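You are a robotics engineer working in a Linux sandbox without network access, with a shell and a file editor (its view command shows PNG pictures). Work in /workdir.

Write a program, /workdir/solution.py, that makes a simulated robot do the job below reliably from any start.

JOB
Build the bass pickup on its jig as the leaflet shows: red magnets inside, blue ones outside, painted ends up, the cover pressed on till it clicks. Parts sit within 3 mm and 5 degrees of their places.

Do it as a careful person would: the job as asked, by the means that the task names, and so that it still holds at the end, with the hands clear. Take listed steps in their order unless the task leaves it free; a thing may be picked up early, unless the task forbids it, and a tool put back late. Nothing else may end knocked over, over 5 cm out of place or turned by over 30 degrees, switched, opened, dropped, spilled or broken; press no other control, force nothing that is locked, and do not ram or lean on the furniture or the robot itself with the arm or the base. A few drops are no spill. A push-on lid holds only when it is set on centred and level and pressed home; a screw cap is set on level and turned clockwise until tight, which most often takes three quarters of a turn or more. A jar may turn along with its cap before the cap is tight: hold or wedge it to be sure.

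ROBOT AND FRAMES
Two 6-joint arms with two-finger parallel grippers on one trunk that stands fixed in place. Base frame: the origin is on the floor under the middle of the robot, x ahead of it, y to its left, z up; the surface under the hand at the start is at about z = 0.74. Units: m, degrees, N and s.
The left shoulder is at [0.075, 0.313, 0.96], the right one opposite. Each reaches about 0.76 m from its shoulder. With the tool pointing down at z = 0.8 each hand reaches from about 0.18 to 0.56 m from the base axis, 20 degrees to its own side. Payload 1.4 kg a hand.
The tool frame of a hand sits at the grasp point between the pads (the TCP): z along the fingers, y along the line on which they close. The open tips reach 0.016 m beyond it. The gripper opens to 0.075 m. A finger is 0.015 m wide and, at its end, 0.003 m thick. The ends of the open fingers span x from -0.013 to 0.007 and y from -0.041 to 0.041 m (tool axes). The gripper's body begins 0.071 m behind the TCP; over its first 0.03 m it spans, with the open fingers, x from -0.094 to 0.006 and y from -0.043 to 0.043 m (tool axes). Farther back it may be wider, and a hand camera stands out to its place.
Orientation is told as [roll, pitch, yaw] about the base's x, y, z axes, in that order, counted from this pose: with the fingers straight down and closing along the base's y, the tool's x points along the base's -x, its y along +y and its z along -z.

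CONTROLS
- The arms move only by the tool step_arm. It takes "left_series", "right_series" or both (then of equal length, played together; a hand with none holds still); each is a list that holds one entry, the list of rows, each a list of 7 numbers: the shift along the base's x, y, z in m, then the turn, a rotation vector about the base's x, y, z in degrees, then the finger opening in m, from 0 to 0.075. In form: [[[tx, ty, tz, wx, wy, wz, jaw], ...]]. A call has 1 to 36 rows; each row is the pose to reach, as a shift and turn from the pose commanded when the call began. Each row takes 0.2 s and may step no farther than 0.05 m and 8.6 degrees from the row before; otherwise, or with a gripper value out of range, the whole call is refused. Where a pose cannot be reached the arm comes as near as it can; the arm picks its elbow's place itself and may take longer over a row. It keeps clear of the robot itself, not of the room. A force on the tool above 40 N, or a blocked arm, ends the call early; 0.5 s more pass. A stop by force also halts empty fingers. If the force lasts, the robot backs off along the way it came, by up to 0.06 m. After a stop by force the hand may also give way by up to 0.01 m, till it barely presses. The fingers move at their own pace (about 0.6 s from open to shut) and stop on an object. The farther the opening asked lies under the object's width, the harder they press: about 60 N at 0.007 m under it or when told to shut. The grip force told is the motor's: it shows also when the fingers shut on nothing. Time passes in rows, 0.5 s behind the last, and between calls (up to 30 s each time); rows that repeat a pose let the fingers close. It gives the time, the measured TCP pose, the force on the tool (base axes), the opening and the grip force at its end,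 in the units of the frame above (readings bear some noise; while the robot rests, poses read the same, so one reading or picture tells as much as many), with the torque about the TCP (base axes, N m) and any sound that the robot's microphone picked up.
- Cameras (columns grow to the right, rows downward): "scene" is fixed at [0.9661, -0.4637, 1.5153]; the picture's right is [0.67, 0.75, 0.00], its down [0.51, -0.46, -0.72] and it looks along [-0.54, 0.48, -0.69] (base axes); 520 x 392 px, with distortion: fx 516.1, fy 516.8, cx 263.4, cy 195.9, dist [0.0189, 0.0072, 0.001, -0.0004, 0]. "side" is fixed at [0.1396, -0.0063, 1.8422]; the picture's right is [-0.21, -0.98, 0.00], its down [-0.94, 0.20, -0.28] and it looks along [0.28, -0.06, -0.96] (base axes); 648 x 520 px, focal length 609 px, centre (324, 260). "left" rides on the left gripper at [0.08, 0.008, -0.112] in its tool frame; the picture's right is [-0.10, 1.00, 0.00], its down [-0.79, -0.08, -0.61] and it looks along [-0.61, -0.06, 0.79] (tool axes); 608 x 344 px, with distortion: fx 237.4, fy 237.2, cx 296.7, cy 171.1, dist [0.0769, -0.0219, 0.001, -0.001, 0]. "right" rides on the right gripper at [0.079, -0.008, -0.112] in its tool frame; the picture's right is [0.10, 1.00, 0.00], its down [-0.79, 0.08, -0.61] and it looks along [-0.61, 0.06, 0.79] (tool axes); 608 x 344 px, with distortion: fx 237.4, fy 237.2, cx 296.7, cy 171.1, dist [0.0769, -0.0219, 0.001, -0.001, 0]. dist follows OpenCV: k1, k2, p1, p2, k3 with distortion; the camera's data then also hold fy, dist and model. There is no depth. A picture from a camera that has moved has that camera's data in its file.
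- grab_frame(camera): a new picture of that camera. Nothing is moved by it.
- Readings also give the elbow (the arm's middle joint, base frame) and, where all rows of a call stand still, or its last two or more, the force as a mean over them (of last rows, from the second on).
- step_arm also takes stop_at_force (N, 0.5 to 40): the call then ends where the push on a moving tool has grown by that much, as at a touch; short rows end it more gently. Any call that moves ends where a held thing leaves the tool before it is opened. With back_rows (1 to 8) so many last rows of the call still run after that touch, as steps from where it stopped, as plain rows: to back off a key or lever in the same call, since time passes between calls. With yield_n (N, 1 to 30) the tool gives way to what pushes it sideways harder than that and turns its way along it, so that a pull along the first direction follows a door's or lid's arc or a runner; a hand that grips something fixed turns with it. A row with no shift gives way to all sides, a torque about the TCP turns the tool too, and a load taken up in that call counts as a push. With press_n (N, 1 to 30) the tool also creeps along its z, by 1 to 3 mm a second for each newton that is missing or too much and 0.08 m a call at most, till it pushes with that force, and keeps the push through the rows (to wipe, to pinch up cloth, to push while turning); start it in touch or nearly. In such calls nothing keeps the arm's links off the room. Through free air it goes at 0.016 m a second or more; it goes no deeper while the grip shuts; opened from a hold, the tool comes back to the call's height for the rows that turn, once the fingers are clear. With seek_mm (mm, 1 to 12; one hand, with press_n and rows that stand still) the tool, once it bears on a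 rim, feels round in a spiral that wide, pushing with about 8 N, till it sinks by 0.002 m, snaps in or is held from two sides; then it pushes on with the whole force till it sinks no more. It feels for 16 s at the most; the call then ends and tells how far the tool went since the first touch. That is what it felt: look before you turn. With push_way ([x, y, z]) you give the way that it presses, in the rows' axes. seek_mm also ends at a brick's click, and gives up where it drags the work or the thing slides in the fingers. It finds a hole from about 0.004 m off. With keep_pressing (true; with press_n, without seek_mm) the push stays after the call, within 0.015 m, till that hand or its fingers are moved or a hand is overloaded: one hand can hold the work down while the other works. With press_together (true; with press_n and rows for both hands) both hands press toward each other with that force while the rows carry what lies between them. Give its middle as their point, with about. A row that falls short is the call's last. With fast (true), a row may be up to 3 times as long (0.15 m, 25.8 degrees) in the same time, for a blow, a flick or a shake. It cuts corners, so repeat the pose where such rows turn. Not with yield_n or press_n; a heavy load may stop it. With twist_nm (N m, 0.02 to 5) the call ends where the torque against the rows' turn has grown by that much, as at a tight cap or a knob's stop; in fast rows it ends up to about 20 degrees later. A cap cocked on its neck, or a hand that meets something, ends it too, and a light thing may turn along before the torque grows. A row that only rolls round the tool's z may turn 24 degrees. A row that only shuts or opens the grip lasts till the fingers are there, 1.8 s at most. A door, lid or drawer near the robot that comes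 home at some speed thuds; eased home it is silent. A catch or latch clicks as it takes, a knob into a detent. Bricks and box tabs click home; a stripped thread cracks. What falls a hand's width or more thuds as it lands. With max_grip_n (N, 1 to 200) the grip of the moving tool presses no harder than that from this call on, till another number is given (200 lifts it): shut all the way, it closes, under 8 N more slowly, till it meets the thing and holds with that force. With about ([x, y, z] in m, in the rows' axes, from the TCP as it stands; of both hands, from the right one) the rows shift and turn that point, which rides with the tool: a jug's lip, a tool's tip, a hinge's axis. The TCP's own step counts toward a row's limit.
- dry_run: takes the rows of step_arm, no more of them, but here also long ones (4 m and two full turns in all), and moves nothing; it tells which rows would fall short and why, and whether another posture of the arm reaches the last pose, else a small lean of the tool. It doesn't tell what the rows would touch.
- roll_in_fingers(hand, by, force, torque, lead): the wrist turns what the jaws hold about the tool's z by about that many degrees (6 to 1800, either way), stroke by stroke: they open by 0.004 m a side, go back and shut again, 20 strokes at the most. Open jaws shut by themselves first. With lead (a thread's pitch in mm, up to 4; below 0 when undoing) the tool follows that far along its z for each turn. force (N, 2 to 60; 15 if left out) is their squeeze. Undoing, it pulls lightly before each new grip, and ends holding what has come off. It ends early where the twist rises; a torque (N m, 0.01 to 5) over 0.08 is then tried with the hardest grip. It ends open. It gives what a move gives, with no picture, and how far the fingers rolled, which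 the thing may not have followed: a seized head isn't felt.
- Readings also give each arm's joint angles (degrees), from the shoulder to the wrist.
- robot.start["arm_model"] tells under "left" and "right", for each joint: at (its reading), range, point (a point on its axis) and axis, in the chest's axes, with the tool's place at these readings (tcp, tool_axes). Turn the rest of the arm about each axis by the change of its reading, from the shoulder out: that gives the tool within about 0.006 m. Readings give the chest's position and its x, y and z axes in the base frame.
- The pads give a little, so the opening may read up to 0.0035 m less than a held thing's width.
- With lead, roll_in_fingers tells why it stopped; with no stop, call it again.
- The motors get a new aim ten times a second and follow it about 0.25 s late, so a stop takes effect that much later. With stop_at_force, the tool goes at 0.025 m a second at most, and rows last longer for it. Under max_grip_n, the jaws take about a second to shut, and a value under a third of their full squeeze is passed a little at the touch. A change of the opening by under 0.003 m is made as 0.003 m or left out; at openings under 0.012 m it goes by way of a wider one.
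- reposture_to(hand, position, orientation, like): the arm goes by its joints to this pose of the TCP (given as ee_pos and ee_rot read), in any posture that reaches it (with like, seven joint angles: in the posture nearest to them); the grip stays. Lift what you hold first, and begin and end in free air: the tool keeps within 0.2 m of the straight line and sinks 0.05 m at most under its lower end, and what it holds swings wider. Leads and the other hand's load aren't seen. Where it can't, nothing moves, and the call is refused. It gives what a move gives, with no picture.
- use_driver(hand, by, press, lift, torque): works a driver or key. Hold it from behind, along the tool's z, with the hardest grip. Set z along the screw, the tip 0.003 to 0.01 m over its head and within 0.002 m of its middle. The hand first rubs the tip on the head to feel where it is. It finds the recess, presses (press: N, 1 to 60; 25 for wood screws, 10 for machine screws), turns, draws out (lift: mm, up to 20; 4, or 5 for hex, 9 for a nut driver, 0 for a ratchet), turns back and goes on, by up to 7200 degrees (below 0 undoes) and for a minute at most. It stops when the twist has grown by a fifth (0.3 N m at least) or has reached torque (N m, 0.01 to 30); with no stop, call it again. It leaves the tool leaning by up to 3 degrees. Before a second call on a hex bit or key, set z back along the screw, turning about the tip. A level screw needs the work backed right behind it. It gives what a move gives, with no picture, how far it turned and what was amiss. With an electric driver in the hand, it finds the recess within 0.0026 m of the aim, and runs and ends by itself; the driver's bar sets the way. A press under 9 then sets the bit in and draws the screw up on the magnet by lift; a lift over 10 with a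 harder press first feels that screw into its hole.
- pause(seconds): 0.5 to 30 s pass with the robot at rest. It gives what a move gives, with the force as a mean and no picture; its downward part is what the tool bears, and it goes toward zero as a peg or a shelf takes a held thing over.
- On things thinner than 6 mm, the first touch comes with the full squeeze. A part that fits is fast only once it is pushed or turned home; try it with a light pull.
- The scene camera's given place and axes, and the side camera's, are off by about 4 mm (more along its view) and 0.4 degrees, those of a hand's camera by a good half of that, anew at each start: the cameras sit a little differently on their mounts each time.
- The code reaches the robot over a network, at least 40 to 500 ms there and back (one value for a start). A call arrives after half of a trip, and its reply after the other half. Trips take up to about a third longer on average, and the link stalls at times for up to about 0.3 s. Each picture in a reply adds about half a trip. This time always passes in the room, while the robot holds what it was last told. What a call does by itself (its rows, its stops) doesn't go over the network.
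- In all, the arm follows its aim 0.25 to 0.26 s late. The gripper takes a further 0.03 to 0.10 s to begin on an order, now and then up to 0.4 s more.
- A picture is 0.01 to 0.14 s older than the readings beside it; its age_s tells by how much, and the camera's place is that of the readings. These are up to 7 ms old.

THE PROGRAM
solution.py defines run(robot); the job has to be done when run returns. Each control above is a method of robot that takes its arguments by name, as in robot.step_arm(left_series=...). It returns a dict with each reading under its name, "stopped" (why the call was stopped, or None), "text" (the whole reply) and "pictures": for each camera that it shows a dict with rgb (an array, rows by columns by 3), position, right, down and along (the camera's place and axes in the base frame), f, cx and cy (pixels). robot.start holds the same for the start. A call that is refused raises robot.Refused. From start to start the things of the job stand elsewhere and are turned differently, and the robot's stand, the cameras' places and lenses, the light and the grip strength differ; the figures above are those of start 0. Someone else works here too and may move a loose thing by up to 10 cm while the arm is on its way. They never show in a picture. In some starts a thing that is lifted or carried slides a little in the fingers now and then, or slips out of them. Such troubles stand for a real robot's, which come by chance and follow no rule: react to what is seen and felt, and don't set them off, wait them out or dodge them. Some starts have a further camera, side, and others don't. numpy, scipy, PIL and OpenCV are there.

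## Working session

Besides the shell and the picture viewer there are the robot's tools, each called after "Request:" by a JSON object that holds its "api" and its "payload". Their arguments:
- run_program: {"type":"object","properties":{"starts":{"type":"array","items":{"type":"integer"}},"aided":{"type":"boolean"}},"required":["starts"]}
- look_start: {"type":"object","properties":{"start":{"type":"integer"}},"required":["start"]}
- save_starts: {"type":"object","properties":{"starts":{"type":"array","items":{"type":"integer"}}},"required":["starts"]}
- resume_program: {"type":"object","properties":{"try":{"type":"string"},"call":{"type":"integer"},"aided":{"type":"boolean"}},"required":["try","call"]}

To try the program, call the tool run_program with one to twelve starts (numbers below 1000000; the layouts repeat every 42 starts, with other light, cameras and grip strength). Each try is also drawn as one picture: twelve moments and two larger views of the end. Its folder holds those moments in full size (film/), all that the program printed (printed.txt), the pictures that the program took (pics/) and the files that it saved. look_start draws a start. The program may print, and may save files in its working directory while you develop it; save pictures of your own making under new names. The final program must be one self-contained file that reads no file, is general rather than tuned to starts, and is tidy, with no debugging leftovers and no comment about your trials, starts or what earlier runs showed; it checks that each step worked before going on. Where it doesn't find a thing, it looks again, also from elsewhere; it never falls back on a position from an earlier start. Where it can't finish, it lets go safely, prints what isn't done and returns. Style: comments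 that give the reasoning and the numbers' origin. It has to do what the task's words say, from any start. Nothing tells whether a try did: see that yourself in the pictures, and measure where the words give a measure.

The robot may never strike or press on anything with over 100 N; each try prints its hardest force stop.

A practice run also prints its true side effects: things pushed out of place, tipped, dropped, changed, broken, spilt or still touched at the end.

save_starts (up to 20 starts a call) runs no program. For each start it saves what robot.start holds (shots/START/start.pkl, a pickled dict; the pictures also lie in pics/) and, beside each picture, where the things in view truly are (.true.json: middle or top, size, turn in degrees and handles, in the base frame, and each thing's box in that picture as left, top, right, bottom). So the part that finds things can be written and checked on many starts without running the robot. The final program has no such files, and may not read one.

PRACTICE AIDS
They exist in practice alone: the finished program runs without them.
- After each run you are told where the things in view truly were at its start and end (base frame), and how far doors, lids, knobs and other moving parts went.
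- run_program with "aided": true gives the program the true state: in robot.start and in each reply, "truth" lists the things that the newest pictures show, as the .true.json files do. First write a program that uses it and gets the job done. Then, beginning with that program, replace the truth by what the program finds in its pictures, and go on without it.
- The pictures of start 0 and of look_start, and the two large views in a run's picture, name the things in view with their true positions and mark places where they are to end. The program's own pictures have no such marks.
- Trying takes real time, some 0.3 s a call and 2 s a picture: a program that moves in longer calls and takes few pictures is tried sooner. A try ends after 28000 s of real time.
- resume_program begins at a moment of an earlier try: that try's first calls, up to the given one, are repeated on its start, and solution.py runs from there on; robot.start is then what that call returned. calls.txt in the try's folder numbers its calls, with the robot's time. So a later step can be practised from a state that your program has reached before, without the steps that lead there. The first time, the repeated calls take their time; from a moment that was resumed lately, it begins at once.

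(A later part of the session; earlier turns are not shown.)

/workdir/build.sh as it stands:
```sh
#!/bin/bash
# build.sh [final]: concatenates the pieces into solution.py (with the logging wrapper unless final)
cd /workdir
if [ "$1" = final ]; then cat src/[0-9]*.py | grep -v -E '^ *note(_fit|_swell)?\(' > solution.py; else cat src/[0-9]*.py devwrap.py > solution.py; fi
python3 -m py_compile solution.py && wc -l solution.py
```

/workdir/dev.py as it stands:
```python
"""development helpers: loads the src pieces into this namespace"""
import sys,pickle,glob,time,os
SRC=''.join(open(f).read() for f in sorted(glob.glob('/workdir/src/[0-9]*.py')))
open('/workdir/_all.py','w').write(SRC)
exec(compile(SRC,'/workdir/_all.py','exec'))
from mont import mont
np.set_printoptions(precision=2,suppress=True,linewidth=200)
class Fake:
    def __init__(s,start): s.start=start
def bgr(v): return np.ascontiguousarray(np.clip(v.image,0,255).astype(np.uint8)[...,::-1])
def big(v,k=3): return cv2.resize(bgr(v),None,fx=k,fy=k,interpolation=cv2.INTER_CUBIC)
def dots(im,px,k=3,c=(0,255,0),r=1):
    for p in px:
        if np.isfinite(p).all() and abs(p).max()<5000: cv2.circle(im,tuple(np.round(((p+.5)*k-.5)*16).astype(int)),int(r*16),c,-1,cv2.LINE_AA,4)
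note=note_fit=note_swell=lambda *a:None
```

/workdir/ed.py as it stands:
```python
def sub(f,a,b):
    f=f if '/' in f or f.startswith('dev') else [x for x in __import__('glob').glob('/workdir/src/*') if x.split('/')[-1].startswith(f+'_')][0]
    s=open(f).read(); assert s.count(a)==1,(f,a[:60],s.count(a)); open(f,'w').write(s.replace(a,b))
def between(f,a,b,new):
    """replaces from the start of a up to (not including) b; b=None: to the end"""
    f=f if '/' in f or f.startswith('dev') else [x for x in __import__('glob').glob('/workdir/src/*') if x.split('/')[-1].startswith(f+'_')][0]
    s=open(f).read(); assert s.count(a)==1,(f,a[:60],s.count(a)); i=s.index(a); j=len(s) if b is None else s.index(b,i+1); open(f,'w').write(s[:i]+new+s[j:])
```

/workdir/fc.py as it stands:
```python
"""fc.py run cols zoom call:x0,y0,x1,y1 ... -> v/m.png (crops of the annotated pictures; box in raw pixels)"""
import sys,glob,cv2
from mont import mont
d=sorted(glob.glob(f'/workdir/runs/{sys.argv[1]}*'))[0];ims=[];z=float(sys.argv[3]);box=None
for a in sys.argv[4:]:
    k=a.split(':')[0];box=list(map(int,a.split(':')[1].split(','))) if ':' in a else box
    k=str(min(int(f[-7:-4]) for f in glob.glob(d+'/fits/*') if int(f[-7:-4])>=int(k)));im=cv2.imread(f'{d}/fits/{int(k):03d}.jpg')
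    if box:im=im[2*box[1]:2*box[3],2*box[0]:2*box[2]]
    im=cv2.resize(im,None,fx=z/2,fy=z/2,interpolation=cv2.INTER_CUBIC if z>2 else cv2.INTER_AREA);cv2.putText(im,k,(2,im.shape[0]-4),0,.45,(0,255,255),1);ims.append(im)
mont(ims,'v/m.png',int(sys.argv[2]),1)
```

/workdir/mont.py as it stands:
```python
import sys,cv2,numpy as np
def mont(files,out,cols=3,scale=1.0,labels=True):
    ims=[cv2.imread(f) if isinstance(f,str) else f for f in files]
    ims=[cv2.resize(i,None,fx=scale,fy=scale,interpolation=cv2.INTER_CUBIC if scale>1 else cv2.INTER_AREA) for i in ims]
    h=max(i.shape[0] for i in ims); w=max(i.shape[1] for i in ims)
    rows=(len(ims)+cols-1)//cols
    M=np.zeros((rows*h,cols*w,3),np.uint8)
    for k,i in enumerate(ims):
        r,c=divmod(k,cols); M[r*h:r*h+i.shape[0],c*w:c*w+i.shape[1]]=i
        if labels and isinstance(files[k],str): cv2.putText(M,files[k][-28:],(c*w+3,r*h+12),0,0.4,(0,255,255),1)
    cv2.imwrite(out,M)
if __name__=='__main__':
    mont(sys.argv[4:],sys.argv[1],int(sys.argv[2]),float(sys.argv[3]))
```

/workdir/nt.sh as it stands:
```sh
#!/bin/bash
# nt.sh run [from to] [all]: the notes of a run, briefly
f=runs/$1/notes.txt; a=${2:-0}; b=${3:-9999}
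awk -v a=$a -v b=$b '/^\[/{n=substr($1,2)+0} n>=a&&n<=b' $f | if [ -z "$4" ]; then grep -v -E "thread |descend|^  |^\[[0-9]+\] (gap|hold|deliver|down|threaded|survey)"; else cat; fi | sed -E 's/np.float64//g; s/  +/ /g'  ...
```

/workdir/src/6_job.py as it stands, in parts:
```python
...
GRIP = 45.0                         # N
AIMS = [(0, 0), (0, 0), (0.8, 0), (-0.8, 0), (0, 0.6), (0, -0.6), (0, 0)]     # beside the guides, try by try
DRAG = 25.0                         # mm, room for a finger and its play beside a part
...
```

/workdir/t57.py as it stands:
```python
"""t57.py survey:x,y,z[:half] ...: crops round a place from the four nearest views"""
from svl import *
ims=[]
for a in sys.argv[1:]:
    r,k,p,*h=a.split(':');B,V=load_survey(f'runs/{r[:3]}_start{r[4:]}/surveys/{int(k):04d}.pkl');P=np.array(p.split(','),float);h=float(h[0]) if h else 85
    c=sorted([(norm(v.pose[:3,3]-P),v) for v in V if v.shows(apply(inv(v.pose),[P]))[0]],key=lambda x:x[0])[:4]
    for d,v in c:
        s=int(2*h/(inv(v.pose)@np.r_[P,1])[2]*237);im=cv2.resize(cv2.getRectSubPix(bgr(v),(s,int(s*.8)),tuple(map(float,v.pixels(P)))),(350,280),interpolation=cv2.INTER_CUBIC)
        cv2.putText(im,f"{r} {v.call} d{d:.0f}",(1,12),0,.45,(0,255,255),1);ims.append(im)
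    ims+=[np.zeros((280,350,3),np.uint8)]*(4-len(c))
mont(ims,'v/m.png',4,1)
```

```bash
cd /workdir && ./build.sh >/dev/null; grep -v "thread\|pushed\|descend\|deliver\|missed" runs/040_start60/notes.txt | grep -v "^  \(jig\|plate board\|magnet board\|top\|cover\|baseplate\)" | sed -n '22,100p' | cut -c1-150
```

```text
[84] route coil right c1.0 lean-20 x-10 z5.6 yaw-14
[93] gap 29.30
[95] hold [ 1.03  0.13 -0.25 -0.06 -0.14  0.44]
[96] EXP drop coil [ 493.32 -180.84  818.03]
[97] TROUBLE EXP dropped coil
[115] slabs coil [(np.float64(2.27), 0, array([ 499.00, -207.00,  748.00])), (np.float64(1.49), 0, array([ 500.00, -204.00,  748.00])), (np.float64(2.
[115] survey 
  coil [ 497.40 -208.30  752.00] 0 0 
  blue magnet [ 446.90 -290.30  740.00] 0 0 
  red magnet [ 527.20 -166.80  740.00] 0 0 
  red magnet [ 432.20 -325.80  740.00] 0 0 
  blue magnet [ 494.00 -328.40  745.00] 0 0
[115] route coil right c4.7 lean-20 x-2 z5.6 yaw0
[124] gap 29.30
[126] hold [ 1.47  0.02 -0.41 -0.07 -0.29 -0.04]
[251] TROUBLE the coil does not go down
[257] down [389.19  -1.00 738.84] 0.51
[262] left coil [388.40  -0.49 739.98]
[276] survey 
  coil [388.20  -0.80 739.50] -0 0 
  blue magnet [ 454.80 -286.20  740.00] 0 0 
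  red magnet [ 534.50 -162.00  740.00] 0 0 
  red magnet [ 439.50 -321.20  740.00] 0 0 
  blue magnet [ 501.10 -323.30  745.00] 0 0
[276] route coil right c5.7 lean-12 x-10 z8.6 yaw-0
[285] gap 29.30
[287] hold [ 0.91  0.13  0.08  0.17 -0.19  0.24]
[349] down 1.32 5.24 0.07
[351] down 0.90 -0.74 0.06
[356] left coil 0.49 -0.67 1.01
[356] route blue magnet right c0.0 lean4 x-0 z12.5 yaw-0
[363] gap 10.60
[365] hold [-0.49  0.03 -0.23  0.06  0.35  0.00]
[366] EXP drop blue magnet [ 467.09 -258.00  801.93]
[367] TROUBLE EXP dropped blue magnet
[385] survey 
  coil [523.90 -42.20 761.00] -89 0 
  blue magnet [ 453.80 -274.20  740.00] 0 0 
  red magnet [ 533.70 -162.40  740.00] 0 0 
  red magnet [ 437.90 -322.20  740.00] 0 0 
  blue magnet [ 499.80 -324.10  745.00] 0 0
[385] route red magnet right c1.3 lean16 x-1 z15.7 yaw105
[395] gap 10.60
[397] hold [-2.07 -0.01 -0.46  0.04  0.28  0.00]
[398] EXP drop red magnet [523.51 -31.76 832.07]
[399] TROUBLE EXP dropped red magnet
[418] survey 
  coil [524.00 -41.80 760.90] -89 0 
  blue magnet [ 500.10 -323.60  745.00] 0 0 
  red magnet [ 438.50 -321.30  740.00] 0 0 
  blue magnet [ 454.00 -273.70  740.00] 0 0
[432] survey 
  coil [524.00 -41.80 760.90] -89 0 
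  blue magnet [ 500.00 -323.60  745.00] -0 0 
  red magnet [ 438.40 -321.30  740.00] -0 0 
  blue magnet [ 453.90 -273.70  740.00] -0 0
[450] survey 
  coil [523.90 -41.70 760.90] -89 0 
  blue magnet [ 499.90 -323.50  745.00] -0 0 
  red magnet [ 438.30 -321.30  740.00] -0 0 
  blue magnet [ 453.80 -273.70  740.00] -0 0
[468] survey 
  coil [523.80 -41.60 760.90] -89 0 
  blue magnet [ 499.90 -323.40  745.00] -0 0 
  red magnet [ 438.30 -321.20  740.00] -0 0 
  blue magnet [ 453.80 -273.60  740.00] -0 0
[468] route red magnet right c2.0 lean16 x-1 z15.7 yaw30
[476] gap 10.80
[478] hold [-0.71 -0.11 -0.19 -0.08  0.48 -0.00]
[489] down 0.16 6.15 0.00
[495] left red magnet 0.16 -0.16 0.41
[495] route blue magnet right c0.3 lean12 x-1 z12.6 yaw60
[502] gap 10.60
[504] hold [-0.58 -0.16 -0.24  0.09  0.73 -0.00]
[520] left blue magnet 0.13 -0.93 0.29
[520] route blue magnet right c2.1 lean20 x-2 z14.8 yaw60
[527] gap 10.60
[529] hold [-0.73  0.43 -0.18 -0.15  0.52  0.00]
[530] EXP drop blue magnet [ 495.22 -206.53  841.73]
```

```bash
cd /workdir && ./nt.sh 040_start60 126 175 a | cut -c1-130; ./nt.sh 040_start60 287 352 a | cut -c1-130 | head -20;  python t57.py 040_60:418:524,-13,787:40 040_60:468:524,-13,787:40; cp v/m.png v/m1.png; python fc.py 040_start60 4 2.2 130:190,60,420,260 136 140 150
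```

```text
[126] hold [ 1.47 0.02 -0.41 -0.07 -0.29 -0.04]
[126] deliver 0.11 3 0.00
[130] thread [ 0.64 -2.82 7.03 -0.60 0.14 0.12] [ 0.00 0.86 0.00 -0.01 -0.16 0.16]
[132] thread [ 0.68 -2.29 6.11 -0.49 0.16 0.02] [ 0.00 0.75 0.00 -0.02 -0.10 0.04]
[134] thread [-0.32 0.36 -1.77 0.22 0.33 0.07] [ 0.00 0.01 0.00 -0.12 -0.03 0.08]
[136] thread [-0.31 0.22 -1.86 0.17 0.14 0.00] [ 0.00 0.01 0.00 -0.08 -0.06 0.01]
[138] thread [-0.43 0.03 -1.75 0.20 0.15 -0.17] [ 0.00 0.01 0.00 -0.03 -0.13 -0.16]
[140] thread [-0.40 -0.86 -1.74 0.05 0.20 -0.09] [ 0.00 0.00 0.00 0.13 -0.22 -0.06]
[142] thread [-0.43 -1.04 -1.81 0.32 0.14 -0.01] [ 0.00 0.00 0.00 0.15 -0.25 0.03]
[142] missed
[143] deliver 0.21 3 0.00
[147] thread [ 0.72 -1.46 6.74 -0.08 -0.42 0.02] [ 0.00 0.83 0.00 -0.22 -0.00 0.01]
[149] thread [ 1.04 -2.57 6.82 -0.36 -0.44 -0.11] [ 0.00 0.82 0.00 0.03 -0.07 -0.11]
[151] thread [-0.78 0.75 -1.56 0.52 0.04 0.00] [ 0.00 0.02 0.00 -0.24 -0.12 0.02]
[153] thread [-0.68 0.63 -1.73 0.39 0.17 -0.16] [ 0.00 0.01 0.00 -0.18 -0.12 -0.15]
[155] thread [-0.70 0.35 -1.64 0.19 0.18 -0.08] [ 0.00 0.01 0.00 -0.14 -0.15 -0.06]
[157] thread [-0.71 0.19 -1.62 0.31 0.12 -0.24] [ 0.00 0.01 0.00 -0.08 -0.19 -0.23]
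[159] thread [-0.64 -0.44 -1.77 0.29 0.20 -0.14] [ 0.00 0.01 0.00 0.03 -0.24 -0.11]
[159] missed
[160] deliver 0.17 3 0.00
[164] thread [-0.64 -1.70 8.30 -0.46 -0.17 -0.13] [ 0.00 1.03 0.00 -0.44 -0.40 -0.08]
[166] thread [-0.07 -1.95 6.87 -0.38 -0.36 -0.11] [ 0.00 0.85 0.00 -0.22 -0.28 -0.08]
[168] thread [ 0.83 -1.71 7.03 -0.40 -0.52 -0.02] [ 0.00 0.86 0.00 -0.19 -0.00 -0.03]
[170] thread [ 1.04 -2.90 7.44 -0.70 -0.63 -0.08] [ 0.00 0.90 0.00 0.03 -0.10 -0.07]
[172] thread [-0.64 0.32 -1.68 0.11 0.19 -0.02] [ 0.00 0.01 0.00 -0.13 -0.13 -0.00]
[174] thread [-0.47 0.31 -1.76 0.11 0.14 -0.19] [ 0.00 0.01 0.00 -0.09 -0.10 -0.18]
[287] hold [ 0.91 0.13 0.08 0.17 -0.19 0.24]
[287] deliver 2.50 3 4.00
[291] thread [ 1.39 -2.41 8.22 -0.66 0.04 0.11] [ 0.00 1.01 0.00 -0.24 0.15 0.13]
[293] thread [ 0.70 -3.56 7.95 -0.94 0.22 -0.02] [ 0.00 0.98 0.00 -0.06 -0.19 0.04]
[295] thread [ 0.37 -3.39 8.43 -0.83 0.28 0.01] [ 0.00 1.03 0.00 -0.17 -0.24 0.08]
[297] thread [ 1.75 -4.96 8.41 -1.26 -0.05 0.07] [ 0.00 1.02 0.00 0.25 -0.09 0.14]
[299] thread [ 1.89 -4.37 8.19 -1.17 -0.11 0.07] [0.00 1.00 0.00 0.17 0.02 0.12]
[301] thread [ 1.57 -3.85 8.35 -1.06 -0.12 0.00] [ 0.00 1.02 0.00 0.03 -0.00 0.05]
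[303] thread [-0.08 0.03 -0.94 -0.39 0.20 -0.01] [ 0.00 0.00 0.00 -0.01 -0.02 -0.01]
[305] thread [-0.18 0.65 -1.81 -0.03 -0.04 -0.45] [ 0.00 0.00 0.00 -0.09 0.01 -0.46]
[307] thread [ 0.12 0.80 -2.18 0.08 -0.41 -0.23] [ 0.00 0.00 0.00 -0.12 0.12 -0.24]
[309] thread [-0.16 1.29 -1.96 0.33 -0.28 -0.22] [ 0.00 0.00 0.00 -0.24 0.12 -0.24]
[311] thread [-0.13 1.95 -2.06 0.61 -0.24 -0.25] [ 0.00 0.00 0.00 -0.35 0.21 -0.29]
[311] missed
[312] deliver 2.56 3 4.00
[316] thread [ 1.29 -3.41 11.67 -0.48 -0.32 0.27] [ 0.00 1.40 0.00 -0.39 0.02 0.31]
[318] thread [ 2.85 -5.58 11.28 -0.80 -0.56 0.33] [0.00 1.34 0.00 0.20 0.14 0.38]
[320] thread [ 2.43 -5.06 11.15 -0.80 -0.39 0.29] [0.00 1.33 0.00 0.08 0.10 0.34]
[322] thread [ 1.94 -4.87 11.76 -0.75 -0.20 0.29] [ 0.00 1.41 0.00 -0.06 0.01 0.35]
[324] thread [-0.23 0.54 -1.93 0.80 -0.31 0.22] [ 0.00 0.00 0.00 -0.15 0.03 0.21][ WARN:0@0.034] global loadsave.cpp:275 findDecoder imread_('/workdir/runs/040_start60/fits/150.jpg'): can't open/read file: check file path/integrity
Traceback (most recent call last):
  File "/workdir/fc.py", line 8, in <module>
    if box:im=im[2*box[1]:2*box[3],2*box[0]:2*box[2]]
              ~~^^^^^^^^^^^^^^^^^^^^^^^^^^^^^^^^^^^^^
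TypeError: 'NoneType' object is not subscriptable
```

View /workdir/v/m.png

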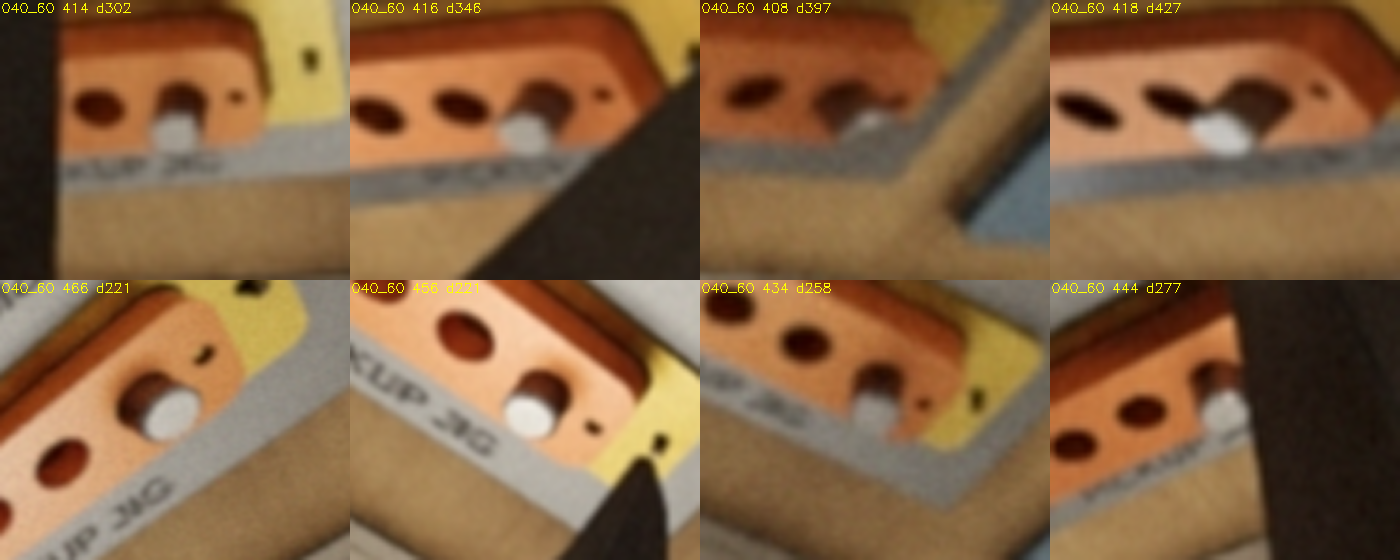

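View /workdir/v/m1.png

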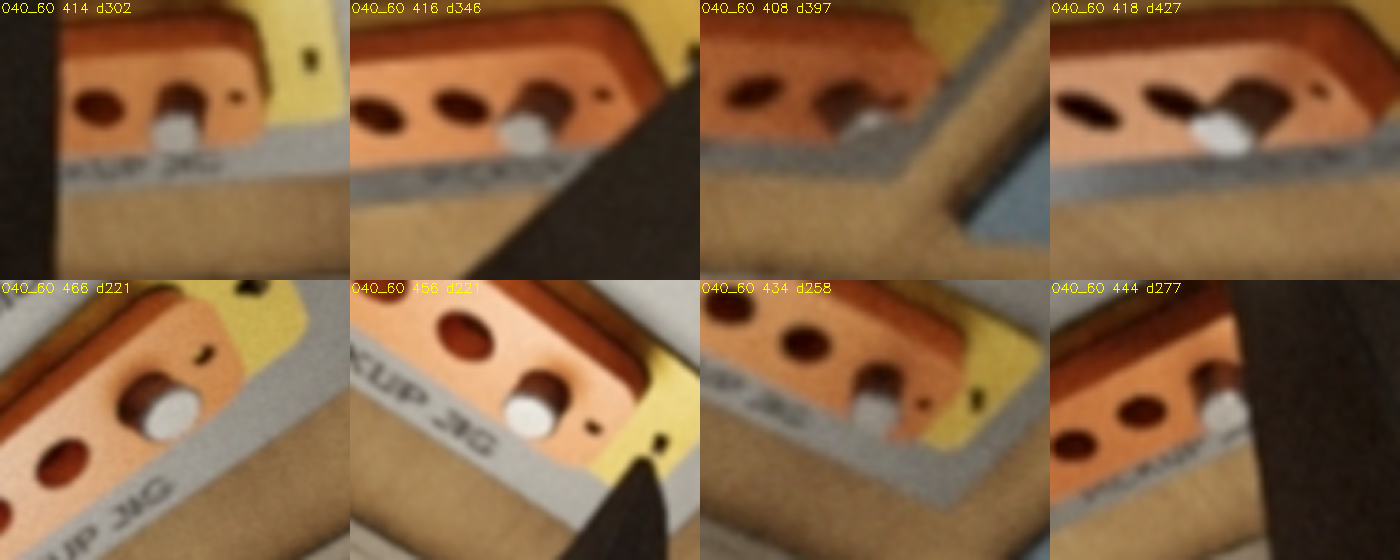

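```bash
cd /workdir && cat > t61.py <<'E'
import glob,re,sys,numpy as np
res=[]
for f in sorted(sum([glob.glob(f'runs/{a}*/notes.txt') for a in sys.argv[1:]],[])):
    part=None
    for l in open(f).read().split('\n'):
        m=re.match(r'\[(\d+)\] route (\w+ ?\w*?) (left|right) c\S+ lean(\S+) x(\S+)',l)
        if m:
            part=None if 'rest' in l else dict(run=f.split('/')[1],call=m.group(1),name=m.group(2),lean=int(m.group(4)),x=int(m.group(5)),miss=[],ok=0,hold=None,n=0)
            if part:res.append(part)
        if not part:continue
        m=re.match(r'\[(\d+)\] thread \[\s*(-?[\d.]+)\s+(-?[\d.]+)\s+(-?[\d.]+)',l)
        if m:last=[float(m.group(i)) for i in(2,3,4)]
        m=re.match(r'\[(\d+)\] hold \[\s*(-?[\d.]+)\s+(-?[\d.]+)\s+(-?[\d.]+)',l)
        if m:part['hold']=[float(m.group(i)) for i in(2,3,4)]
        if '] deliver' in l:part['n']+=1
        if l.endswith('missed'):part['miss'].append(last[2])
        if l.endswith('threaded'):part['ok']=1
res=[r for r in res if r['n'] and (r['ok'] or r['miss'])]
for name in('baseplate','coil','magnet','top plate','cover'):
    R=[r for r in res if name in r['name']]
    print(name,len(R),'attempts',np.bincount([r['n'] for r in R])[1:],'hold',np.mean([r['hold'] for r in R if r['hold']],0).round(2),np.std([r['hold'] for r in R if r['hold']],0).round(2))
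    for lo,hi in((-60,-14),(-14,-2),(-2,10),(10,60)):
        S=[r for r in R if lo<r['lean']<=hi]
        if S:print('   lean',lo,hi,len(S),'mean attempts %.2f'%np.mean([r['n'] for r in S]),'rest z %.2f'%np.mean([r['miss'][0] for r in S if r['miss']] or [0]))
    for r in R:
        if r['n']>2:print('     ',r['run'],r['call'],r['lean'],r['x'],r['hold'],r['n'],r['miss'])
E
python t61.py 034 035 037 038 039 040; wc -l o1
```

```text
baseplate 36 attempts [30  5  0  0  0  0  0  1] hold [0.14 0.   0.56] [0.68 0.17 0.42]
   lean -60 -14 20 mean attempts 1.20 rest z -0.37
   lean -14 -2 5 mean attempts 1.20 rest z -0.06
   lean -2 10 3 mean attempts 3.33 rest z -0.11
   lean 10 60 8 mean attempts 1.00 rest z 0.00
      035_start58 48 0 8 [-0.49, 0.19, 1.41] 8 [-0.11, 0.01, 0.04, 0.12, 0.07, -0.05, 0.03]
coil 34 attempts [29  1  3  0  0  0  0  1] hold [ 0.29 -0.04  0.58] [0.63 0.17 0.45]
   lean -60 -14 17 mean attempts 1.59 rest z -1.27
   lean -14 -2 7 mean attempts 1.57 rest z -1.22
   lean -2 10 9 mean attempts 1.00 rest z 0.00
   lean 10 60 1 mean attempts 1.00 rest z 0.00
      034_start51 47 -12 -10 [0.71, 0.11, -0.15] 3 [-0.38, -1.46]
      034_start60 46 -20 -10 [0.32, -0.02, 0.25] 3 [-1.5, -1.63]
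      040_start60 115 -20 -2 [1.47, 0.02, -0.41] 8 [-1.81, -1.77, -1.75, -1.64, -1.82, -1.61, -1.66]
      040_start60 276 -12 -10 [0.91, 0.13, 0.08] 3 [-2.06, -1.93]
magnet 136 attempts [110  14   2   0   1   0   0   9] hold [0.07 0.05 0.08] [0.65 0.15 0.44]
   lean -60 -14 7 mean attempts 1.29 rest z 1.21
   lean -2 10 57 mean attempts 1.21 rest z -2.15
   lean 10 60 72 mean attempts 1.99 rest z 6.22
      035_start47 803 4 0 [0.2, 0.17, 0.2] 3 []
      035_start58 624 4 0 [1.03, -0.26, 0.4] 3 []
      037_start131 189 4 0 [-0.32, 0.35, 0.04] 5 []
      040_start60 714 28 -2 [0.01, 0.03, 0.06] 8 [10.85, 11.3, 11.14, 11.09, 10.93, 11.13, 10.99]
      040_start60 989 24 -2 [0.57, -0.07, 0.11] 8 [8.85, 8.69, 7.95, 8.03, 7.79, 7.69, 7.65]
      040_start60 1245 36 -3 [0.96, -0.01, -0.04] 8 [8.03, 8.0, 8.05, 8.13, 8.03, 8.09, 8.14]
      040_start60 1475 20 -2 [0.74, 0.04, 0.05] 8 [9.56, 9.56, 9.35, 9.32, 9.26, 9.22, 9.02]
      040_start60 1718 24 -2 [1.02, 0.02, 0.11] 8 [9.37, 9.32, 9.11, 9.16, 9.27, 9.43, 9.21]
      040_start60 1939 24 -2 [0.72, 0.08, 0.14] 8 [8.74, 8.38, 8.7, 8.5, 8.28, 8.42, 8.4]
      040_start60 2180 12 -1 [-0.92, 0.04, -0.28] 8 [9.29, 9.17, 9.12, 9.24, 9.27, 8.94, 8.96]
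      040_start60 2395 28 -2 [0.13, 0.2, 0.18] 8 [9.7, 9.85, 9.55, 9.84, 9.45, 9.65, 9.46]
      040_start60 2623 16 -1 [-0.92, 0.04, -0.26] 8 [10.14, 10.11, 10.02, 10.01, 9.88, 9.73, 9.36]
top plate 28 attempts [27  0  1] hold [0.36 0.02 0.68] [0.63 0.12 0.35]
   lean -60 -14 18 mean attempts 1.00 rest z 0.00
   lean -14 -2 2 mean attempts 1.00 rest z 0.00
   lean -2 10 4 mean attempts 1.00 rest z 0.00
   lean 10 60 4 mean attempts 1.50 rest z 10.80
      034_start53 340 28 8 [-0.91, 0.11, 0.9] 3 [10.8, 7.84]
cover 28 attempts [26  1  1] hold [-0.03  0.    0.53] [0.97 0.17 0.8 ]
   lean -60 -14 14 mean attempts 1.21 rest z -0.62
   lean -14 -2 6 mean attempts 1.00 rest z 0.00
   lean -2 10 4 mean attempts 1.00 rest z 0.00
   lean 10 60 4 mean attempts 1.00 rest z 0.00
      040_start42 767 -28 -10 [-1.97, -0.03, -2.73] 3 [-0.62, -0.5]
193 o1
```

```bash
cd /workdir && cat > t62.py <<'E'
import glob,re,sys,numpy as np
for f in sorted(sum([glob.glob(f'runs/{a}*/notes.txt') for a in sys.argv[1:]],[])):
    part=None
    for l in open(f).read().split('\n'):
        m=re.match(r'\[(\d+)\] route (\w+ ?\w*?) (left|right) c\S+ lean(\S+) x(\S+)',l)
        if m: part=None if 'rest' in l or 'magnet' in l else dict(name=m.group(2),lean=int(m.group(4)),x=m.group(5),miss=[],hold=None)
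        if not part:continue
        m=re.match(r'\[(\d+)\] thread \[\s*(-?[\d.]+)\s+(-?[\d.]+)\s+(-?[\d.]+)',l)
        if m:last=[float(m.group(i)) for i in(2,3,4)]
        m=re.match(r'\[(\d+)\] hold \[\s*(-?[\d.]+)\s+(-?[\d.]+)\s+(-?[\d.]+)',l)
        if m:part['hold']=[float(m.group(i)) for i in(2,3,4)]
        if l.endswith('missed'):part['miss'].append(last[2])
        if l.endswith('threaded') and part['miss']:print(f.split('/')[1],part,'threaded at',last);part=None
E
python t62.py 031 032 034 035 037 038 039 040 | cut -c1-200
```

```text
031_start21 {'name': 'baseplate', 'lean': -16, 'x': '-18', 'miss': [-0.61], 'hold': [-0.39, 0.1, -0.4]} threaded at [-0.7, -0.38, -9.97]
031_start24 {'name': 'baseplate', 'lean': -20, 'x': '-18', 'miss': [-0.44], 'hold': [1.09, 0.2, 0.21]} threaded at [-0.36, -0.47, -10.02]
031_start24 {'name': 'cover', 'lean': -24, 'x': '-10', 'miss': [-1.26, -1.37], 'hold': [0.62, 0.1, 0.88]} threaded at [-1.22, -1.59, -4.96]
031_start25 {'name': 'cover', 'lean': -32, 'x': '-10', 'miss': [-0.87], 'hold': [1.29, 0.08, 1.03]} threaded at [-0.71, 0.72, -7.31]
031_start48 {'name': 'baseplate', 'lean': -24, 'x': '-18', 'miss': [-0.63], 'hold': [-0.08, 0.02, 0.6]} threaded at [-0.51, -0.47, -7.41]
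031_start48 {'name': 'cover', 'lean': -4, 'x': '-10', 'miss': [-0.5], 'hold': [0.29, 0.02, 0.67]} threaded at [-0.74, 1.89, -4.02]
031_start48 {'name': 'cover', 'lean': 0, 'x': '-2', 'miss': [-0.93], 'hold': [0.02, 0.03, 0.14]} threaded at [-0.95, 1.6, -3.94]
031_start48 {'name': 'cover', 'lean': 4, 'x': '-2', 'miss': [-0.76], 'hold': [0.1, 0.02, 0.5]} threaded at [-1.17, 0.95, -3.82]
031_start57 {'name': 'coil', 'lean': -20, 'x': '-10', 'miss': [-0.52], 'hold': [0.68, -0.07, 0.8]} threaded at [-0.65, 0.59, -5.17]
032_start28 {'name': 'cover', 'lean': -4, 'x': '-10', 'miss': [0.69, 0.6], 'hold': [0.2, 0.07, 0.73]} threaded at [-0.5, -1.74, -12.25]
032_start30 {'name': 'cover', 'lean': -20, 'x': '-10', 'miss': [0.82, 0.64, 1.02, -3.06, 0.88], 'hold': [0.71, -0.19, -0.34]} threaded at [-1.99, -0.91, -15.37]
032_start32 {'name': 'top plate', 'lean': -16, 'x': '-10', 'miss': [0.67], 'hold': [1.51, 0.02, 0.82]} threaded at [-0.32, -0.65, -4.68]
032_start33 {'name': 'cover', 'lean': -12, 'x': '-10', 'miss': [-2.7, -2.78, 1.47, 1.37], 'hold': [0.43, -0.01, 0.94]} threaded at [-2.22, 1.26, -8.53]
032_start35 {'name': 'baseplate', 'lean': 0, 'x': '-18', 'miss': [0.58], 'hold': [0.02, -0.02, 0.77]} threaded at [-0.69, 0.59, -4.79]
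032_start35 {'name': 'cover', 'lean': -4, 'x': '-10', 'miss': [0.85], 'hold': [0.88, 0.03, 0.5]} threaded at [-1.68, 1.6, -14.48]
032_start35 {'name': 'cover', 'lean': -16, 'x': '-10', 'miss': [0.39, -3.59, 0.02], 'hold': [0.94, -0.19, -0.52]} threaded at [-1.01, 1.57, -11.74]
032_start39 {'name': 'cover', 'lean': -12, 'x': '-2', 'miss': [0.96, -9.68], 'hold': [0.55, 0.01, 0.64]} threaded at [-0.99, 2.12, -11.11]
032_start41 {'name': 'coil', 'lean': -20, 'x': '-10', 'miss': [-1.07, -1.31], 'hold': [0.72, -0.03, 0.61]} threaded at [-0.47, 0.58, -4.78]
032_start65 {'name': 'cover', 'lean': -4, 'x': '-10', 'miss': [-3.67, -3.6, -3.8, -0.01], 'hold': [-0.79, -0.02, 0.71]} threaded at [-0.6, -2.02, -10.28]
034_start42 {'name': 'coil', 'lean': -24, 'x': '-10', 'miss': [-0.49], 'hold': [0.62, -0.24, 0.66]} threaded at [-0.64, 0.55, -9.99]
034_start51 {'name': 'coil', 'lean': -12, 'x': '-10', 'miss': [-0.38, -1.46], 'hold': [0.71, 0.11, -0.15]} threaded at [0.34, 0.46, -10.94]
034_start53 {'name': 'top plate', 'lean': 28, 'x': '8', 'miss': [10.8, 7.84], 'hold': [-0.91, 0.11, 0.9]} threaded at [0.41, 0.77, -4.47]
034_start56 {'name': 'baseplate', 'lean': -8, 'x': '-18', 'miss': [-0.06], 'hold': [-0.59, 0.02, 0.98]} threaded at [-2.07, 0.52, -11.24]
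034_start59 {'name': 'baseplate', 'lean': -16, 'x': '-18', 'miss': [-0.34], 'hold': [0.52, -0.02, 0.38]} threaded at [-0.92, -0.47, -7.6]
034_start60 {'name': 'coil', 'lean': -20, 'x': '-10', 'miss': [-1.5, -1.63], 'hold': [0.32, -0.02, 0.25]} threaded at [-0.22, 0.68, -3.5]
039_start131 {'name': 'baseplate', 'lean': -24, 'x': '-18', 'miss': [-0.36], 'hold': [0.69, 0.17, 0.57]} threaded at [-0.76, -0.0, -8.95]
039_start173 {'name': 'baseplate', 'lean': -24, 'x': '-18', 'miss': [-0.41], 'hold': [0.32, 0.04, 0.47]} threaded at [-0.62, -0.62, -10.27]
040_start42 {'name': 'cover', 'lean': -28, 'x': '-10', 'miss': [-0.62], 'hold': [-1.97, -0.03, -2.73]} threaded at [-0.44, -1.07, -4.28]
040_start60 {'name': 'coil', 'lean': -12, 'x': '-10', 'miss': [-2.06, -1.93], 'hold': [0.91, 0.13, 0.08]} threaded at [0.25, 0.94, -3.22]
```

```bash
cd /workdir && cat > t63.py <<'E'
import glob,re,sys,numpy as np
AIMS=[(0, 0), (0, 0), (0.8, 0), (-0.8, 0), (0, 0.6), (0, -0.6), (0, 0)]
R=[]
for f in sorted(sum([glob.glob(f'runs/{a}*/notes.txt') for a in sys.argv[1:]],[])):
    part=None
    for l in open(f).read().split('\n'):
        m=re.match(r'\[(\d+)\] route (\w+ ?\w*?) (left|right) c\S+ lean(\S+) x(\S+)',l)
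        if m: part=None if 'rest' in l else dict(run=f.split('/')[1],name=m.group(2).split()[-1],lean=int(m.group(4)),x=int(m.group(5)),n=0,hold=[0,0,0],seq=[])
        if not part:continue
        m=re.match(r'\[(\d+)\] thread \[\s*(-?[\d.]+)\s+(-?[\d.]+)\s+(-?[\d.]+)',l)
        if m:last=[float(m.group(i)) for i in(2,3,4)];part['seq'].append(last[2])
        m=re.match(r'\[(\d+)\] hold \[\s*(-?[\d.]+)\s+(-?[\d.]+)\s+(-?[\d.]+)',l)
        if m:part['hold']=[float(m.group(i)) for i in(2,3,4)]
        if '] deliver' in l:part['n']+=1;part['seq']=[]
        if l.endswith('threaded'):
            part['at']=np.array(last)+(*AIMS[min(part['n']-1,6)],0);part['rest']=[z for z in part['seq'][:-1] if z<2.5];R.append(part);part=None
for name in('baseplate','coil','plate','cover'):
    for lo,hi in((-60,-14),(-14,-2),(-2,10),(10,60)):
        S=[r for r in R if r['name']==name and lo<r['lean']<=hi]
        if len(S)>2:
            x=np.array([r['at'][0] for r in S]);h=np.array([r['hold'][0] for r in S]);T=[r for r in S if r['rest']]
            print(f"{name:10s} lean {lo}..{hi} n{len(S)} x {x.mean():.2f}+-{x.std():.2f} hold x {h.mean():.2f}+-{h.std():.2f} corr {np.corrcoef(x,h)[0,1]:.2f}  x-hold {np.mean(x-h):.2f}+-{np.std(x-h):.2f} rested {len(T)}",
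              *([f"z {np.mean([r['rest'][0] for r in T]):.2f}+-{np.std([r['rest'][0] for r in T]):.2f} slope {np.polyfit([r['rest'][0] for r in T],[r['at'][0] for r in T],1).round(2)}"] if len(T)>3 else []))
E
python t63.py 030 031 032 034 035 037 038 039 040
```

```text
baseplate  lean -60..-14 n34 x -0.47+-0.43 hold x 0.46+-0.60 corr 0.11  x-hold -0.92+-0.70 rested 25 z -0.55+-1.31 slope [ 0.06 -0.56]
baseplate  lean -14..-2 n14 x -0.87+-0.40 hold x 0.31+-0.54 corr 0.51  x-hold -1.18+-0.48 rested 10 z -1.02+-1.15 slope [-0.25 -1.23]
baseplate  lean -2..10 n10 x -0.42+-0.27 hold x 0.07+-0.38 corr 0.79  x-hold -0.49+-0.23 rested 7 z -2.43+-0.81 slope [-0.1 -0.6]
baseplate  lean 10..60 n11 x -0.06+-0.31 hold x -0.47+-0.44 corr -0.21  x-hold 0.40+-0.60 rested 7 z -1.14+-0.84 slope [-0.08 -0.19]
coil       lean -60..-14 n34 x -0.09+-0.65 hold x 0.33+-0.63 corr 0.23  x-hold -0.42+-0.80 rested 19 z -0.41+-1.46 slope [ 0.18 -0.12]
coil       lean -14..-2 n10 x 0.02+-0.61 hold x 0.37+-0.54 corr 0.31  x-hold -0.36+-0.68 rested 7 z -1.07+-1.40 slope [0.12 0.17]
coil       lean -2..10 n19 x -0.26+-0.46 hold x 0.34+-0.49 corr 0.35  x-hold -0.60+-0.54 rested 9 z -2.21+-0.54 slope [ 0.05 -0.29]
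coil       lean 10..60 n3 x 0.53+-0.17 hold x -0.17+-0.62 corr -0.99  x-hold 0.70+-0.78 rested 0
plate      lean -60..-14 n35 x -0.94+-0.90 hold x 0.63+-0.59 corr 0.10  x-hold -1.58+-1.03 rested 22 z -0.99+-1.19 slope [ 0.03 -1.31]
plate      lean -14..-2 n9 x -0.82+-0.44 hold x 0.33+-0.41 corr 0.05  x-hold -1.15+-0.59 rested 6 z -1.09+-1.73 slope [-0.14 -1.05]
plate      lean -2..10 n13 x -0.70+-0.39 hold x 0.26+-0.28 corr 0.07  x-hold -0.96+-0.47 rested 6 z -2.02+-0.77 slope [-0.12 -0.87]
plate      lean 10..60 n4 x 0.83+-0.44 hold x -0.07+-0.51 corr -0.70  x-hold 0.91+-0.87 rested 2
cover      lean -60..-14 n29 x -1.13+-0.68 hold x 0.59+-0.72 corr -0.06  x-hold -1.71+-1.02 rested 20 z 0.38+-1.71 slope [ 0.01 -1.3 ]
cover      lean -14..-2 n19 x -0.86+-0.58 hold x 0.26+-0.83 corr 0.09  x-hold -1.13+-0.97 rested 10 z -0.76+-2.24 slope [-0.12 -0.84]
cover      lean -2..10 n13 x -0.75+-0.84 hold x 0.15+-0.75 corr 0.11  x-hold -0.90+-1.06 rested 5 z -1.50+-0.87 slope [0.42 0.47]
cover      lean 10..60 n4 x 1.17+-0.75 hold x -0.75+-0.59 corr -0.78  x-hold 1.92+-1.27 rested 3
```

```bash
cd /workdir && python - <<'E'
from ed import *
sub('6','AIMS = [(0, 0), (0, 0), (0.8, 0), (-0.8, 0), (0, 0.6), (0, -0.6), (0, 0)]     # beside the guides, try by try',
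'# Where a part is aimed beside its guides, try by try. It is seen least well along x, toward the camera.\nAIMS = [(0, 0), (0, 0), (1, 0), (-1, 0), (2, 0), (-2, 0), (0, 0.7), (0, -0.7)]')
E
grep -v "thread\|pushed\|descend\|deliver\|missed" runs/040_start58/notes.txt | grep -v "^  \(jig\|plate board\|magnet board\|top\|coil\|blue\|red\|baseplate\)" | tail -62 | head -40 | cut -c1-210;  grep -v "thread\|pushed\|descend\|deliver\|missed" runs/040_start43/notes.txt | grep -v "^  \(jig\|plate board\|magnet board\|cover\|coil\|blue\|red\|baseplate\)" | tail -70 | head -50 | cut -c1-210
```

```text
[741] route cover left c0.5 lean-0 x-10 z10.0 yaw-6
[748] gap 36.50
[750] hold [ 0.58  0.06  1.18 -0.07 -0.24  0.00]
[751] EXP drop cover [449.96  61.98 837.62]
[752] TROUBLE EXP dropped cover
[770] survey 
[784] survey 
[802] survey 
  cover [466.00  88.40 764.10] -66 8 
[804] left cover 45.00 4.29 26.95
[804] route cover left c1.9 lean-20 x-10 z12.6 yaw-66
[808] TROUBLE the cover is not where it was
[825] survey 
[839] slabs cover [(np.float64(1.34), 2, array([478.00, 100.00, 758.00]))]
[839] survey 
  cover [488.10 101.20 760.20] -64 47 
[841] left cover 68.46 -0.76 54.29
[841] route cover left c8.1 lean-12 x-27 z27.7 yaw-64 ->rest [310.00  80.00]
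[848] gap 20.00
[850] slid [ 2.23 -0.52  1.77  0.12 -1.84 -1.20] [ 2.74 -0.34  1.47  0.46 -2.04 -1.23]
[850] hold [ 2.74 -0.34  1.47  0.46 -2.04 -1.23]
[854] down [307.06  80.84 749.34] 50.41
[871] survey 
[885] survey 
[903] survey 
[921] survey 
[921] TROUBLE the cream part is not found
[935] survey 
  cover [777.40 196.90 782.30] -90 21 
[935] route cover right c1000004.8 lean-16 x-10 z12.1 yaw-90
[935] press right 24.10 0.00 1000000.70
[935] TROUBLE no hand can press on the cover
[949] survey 
  cover [779.50 193.40 781.80] -93 21 
[949] route cover left c1000009.8 lean-16 x-18 z16.1 yaw-93
[949] press right 75 0.00 1000002.69
[949] TROUBLE no hand can press on the cover
[963] survey 
[977] survey 
[995] survey 
[550] route blue magnet right c3.3 lean-36 x1 z5.2 yaw48 ->rest [350.00 -80.00]
[563] gap 10.60
[565] hold [ 0.00 -0.00 -0.00 -0.00 -0.00  0.00]
[570] down [351.09 -77.74 752.97] 76.14
[588] survey 
  top plate [551.00  47.00 745.90] -100 7 
[588] route blue magnet right c0.7 lean4 x-0 z12.5 yaw-0
[605] gap 10.60
[607] hold [-0.50  0.16 -0.17  0.11  0.08 -0.00]
[630] left blue magnet 0.49 -0.90 0.75
[630] route top plate right c1000000.3 lean-8 x-10 z-1.0 yaw-99
[630] press right 17.00 -36.00 7.04
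[636] drag top plate [ 0.56 -0.83  0.00] [31.00 30.00 25.00 30.00 28.00  8.00  0.00  0.00  0.00  0.00  8.00 15.00 48.00 49.00 40.00 33.00]
[637] dragged [-1.04 -2.20  0.16]
[638] dragged [ 2.34 -3.18 -0.22]
[639] dragged [ 6.05 -3.38 -0.37]
[640] dragged [ 12.25 -12.58  -1.03]
[645] TROUBLE no hand could grip the top plate where it lay
[659] survey 
  top plate [554.30  32.80 745.40] -96 8 
[659] route top plate right c15.1 lean-32 x-10 z5.3 yaw84
[663] replan [ 8.04 -0.26 -2.15  0.57  3.10 -0.42]
[663] route top plate right c15.3 lean-36 x8 z5.7 yaw84
[665] TROUBLE the top plate is not where it was
[682] survey 
  top plate [554.90  32.80 744.60] -98 6 
[682] route top plate right c17.2 lean-36 x-2 z5.7 yaw82
[703] gap 29.00
[705] hold [ 0.10  0.09  0.71 -0.17 -0.17  0.50]
[706] EXP drop top plate [484.34 -47.76 825.69]
[707] TROUBLE EXP dropped top plate
[725] survey 
[739] survey 
[757] survey 
[775] survey 
[775] TROUBLE the black part is not found
[789] survey 
[803] survey 
  top plate [ 765.10 -334.50  751.90] -88 28 
[803] route top plate left c1000008.2 lean-20 x-2 z3.0 yaw-87
[803] press left 17.00 0.00 1000003.20
[803] TROUBLE no hand can press on the top plate
[817] survey 
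[831] survey 
[849] survey 
[867] survey 
  top plate [ 765.10 -336.20  726.10] -88 30 
[867] route top plate right c1000008.1 lean-4 x-2 z-1.5 yaw-88
[867] press left 17.00 0.00 1000002.25
[867] TROUBLE no hand can press on the top plate
```

```bash
cd /workdir && python t57.py 040_58:921:349,104,750:90 040_58:802:466,88,764:90 040_43:775:495,-36,768:70; cat t59.py; timeout 300 python t59.py 040_58:871:cover 040_58:921:cover 2>&1 | cut -c1-250
```

```text
"""slabs found in the surveys after falls, and the route that follows"""
from svl import *
import dev,t26
dev.note=lambda *a:print('    ',*a) if a[0]=='slabs' and a[1] in (part.name,"top plate") else None
for f in sys.argv[1:]:
    r,k,name=f.split(':');f=f'runs/{r[:3]}_start{r[4:]}/surveys/{int(k):04d}.pkl';B,V=load_survey(f);t0=time.time()
    part=[p for p in B.plates if p.name.startswith(name)][0];part.postures=POSTURES.get(part.shape.colour,part.postures)
    B.find_slabs(V);B.find_magnets(V)
    print(f,part.name,part.shape.size,part.shape.tint,None if part.pose is None else (part.pose[:3,3].round(),round(yaw_of(part.pose)/DEG),round(tilt_of(part.pose)/DEG)),f"{time.time()-t0:.0f}s")
    if part.pose is None:continue
    import svl
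    b=Builder(Fake(dict(svl._logs[f.split('/')[1]][0][2],pictures={c:dict(p,rgb=cv2.imdecode(p['rgb'],1)) for c,p in svl._logs[f.split('/')[1]][0][2]['pictures'].items()})))
    for seats in b.steps.values():
        for s in seats:
            for g in s.guides:g.base=B.jig if g.base is b.bench.jig else B.plates[b.bench.plates.index(g.base)]
    t0=time.time();R=plan(B,b.arms,[part],b.steps[part.name],lambda sh:0);print('  ',t26.describe(R),R.seat.pose[:3,3].round(),round(tilt_of(R.seat.pose)/DEG),f"{time.time()-t0:.0f}s")
     slabs cover []
runs/040_start58/surveys/0871.pkl cover [103.   37.1  21. ] cream None 6s
     slabs cover []
runs/040_start58/surveys/0921.pkl cover [103.   37.1  21. ] cream None 9s
```

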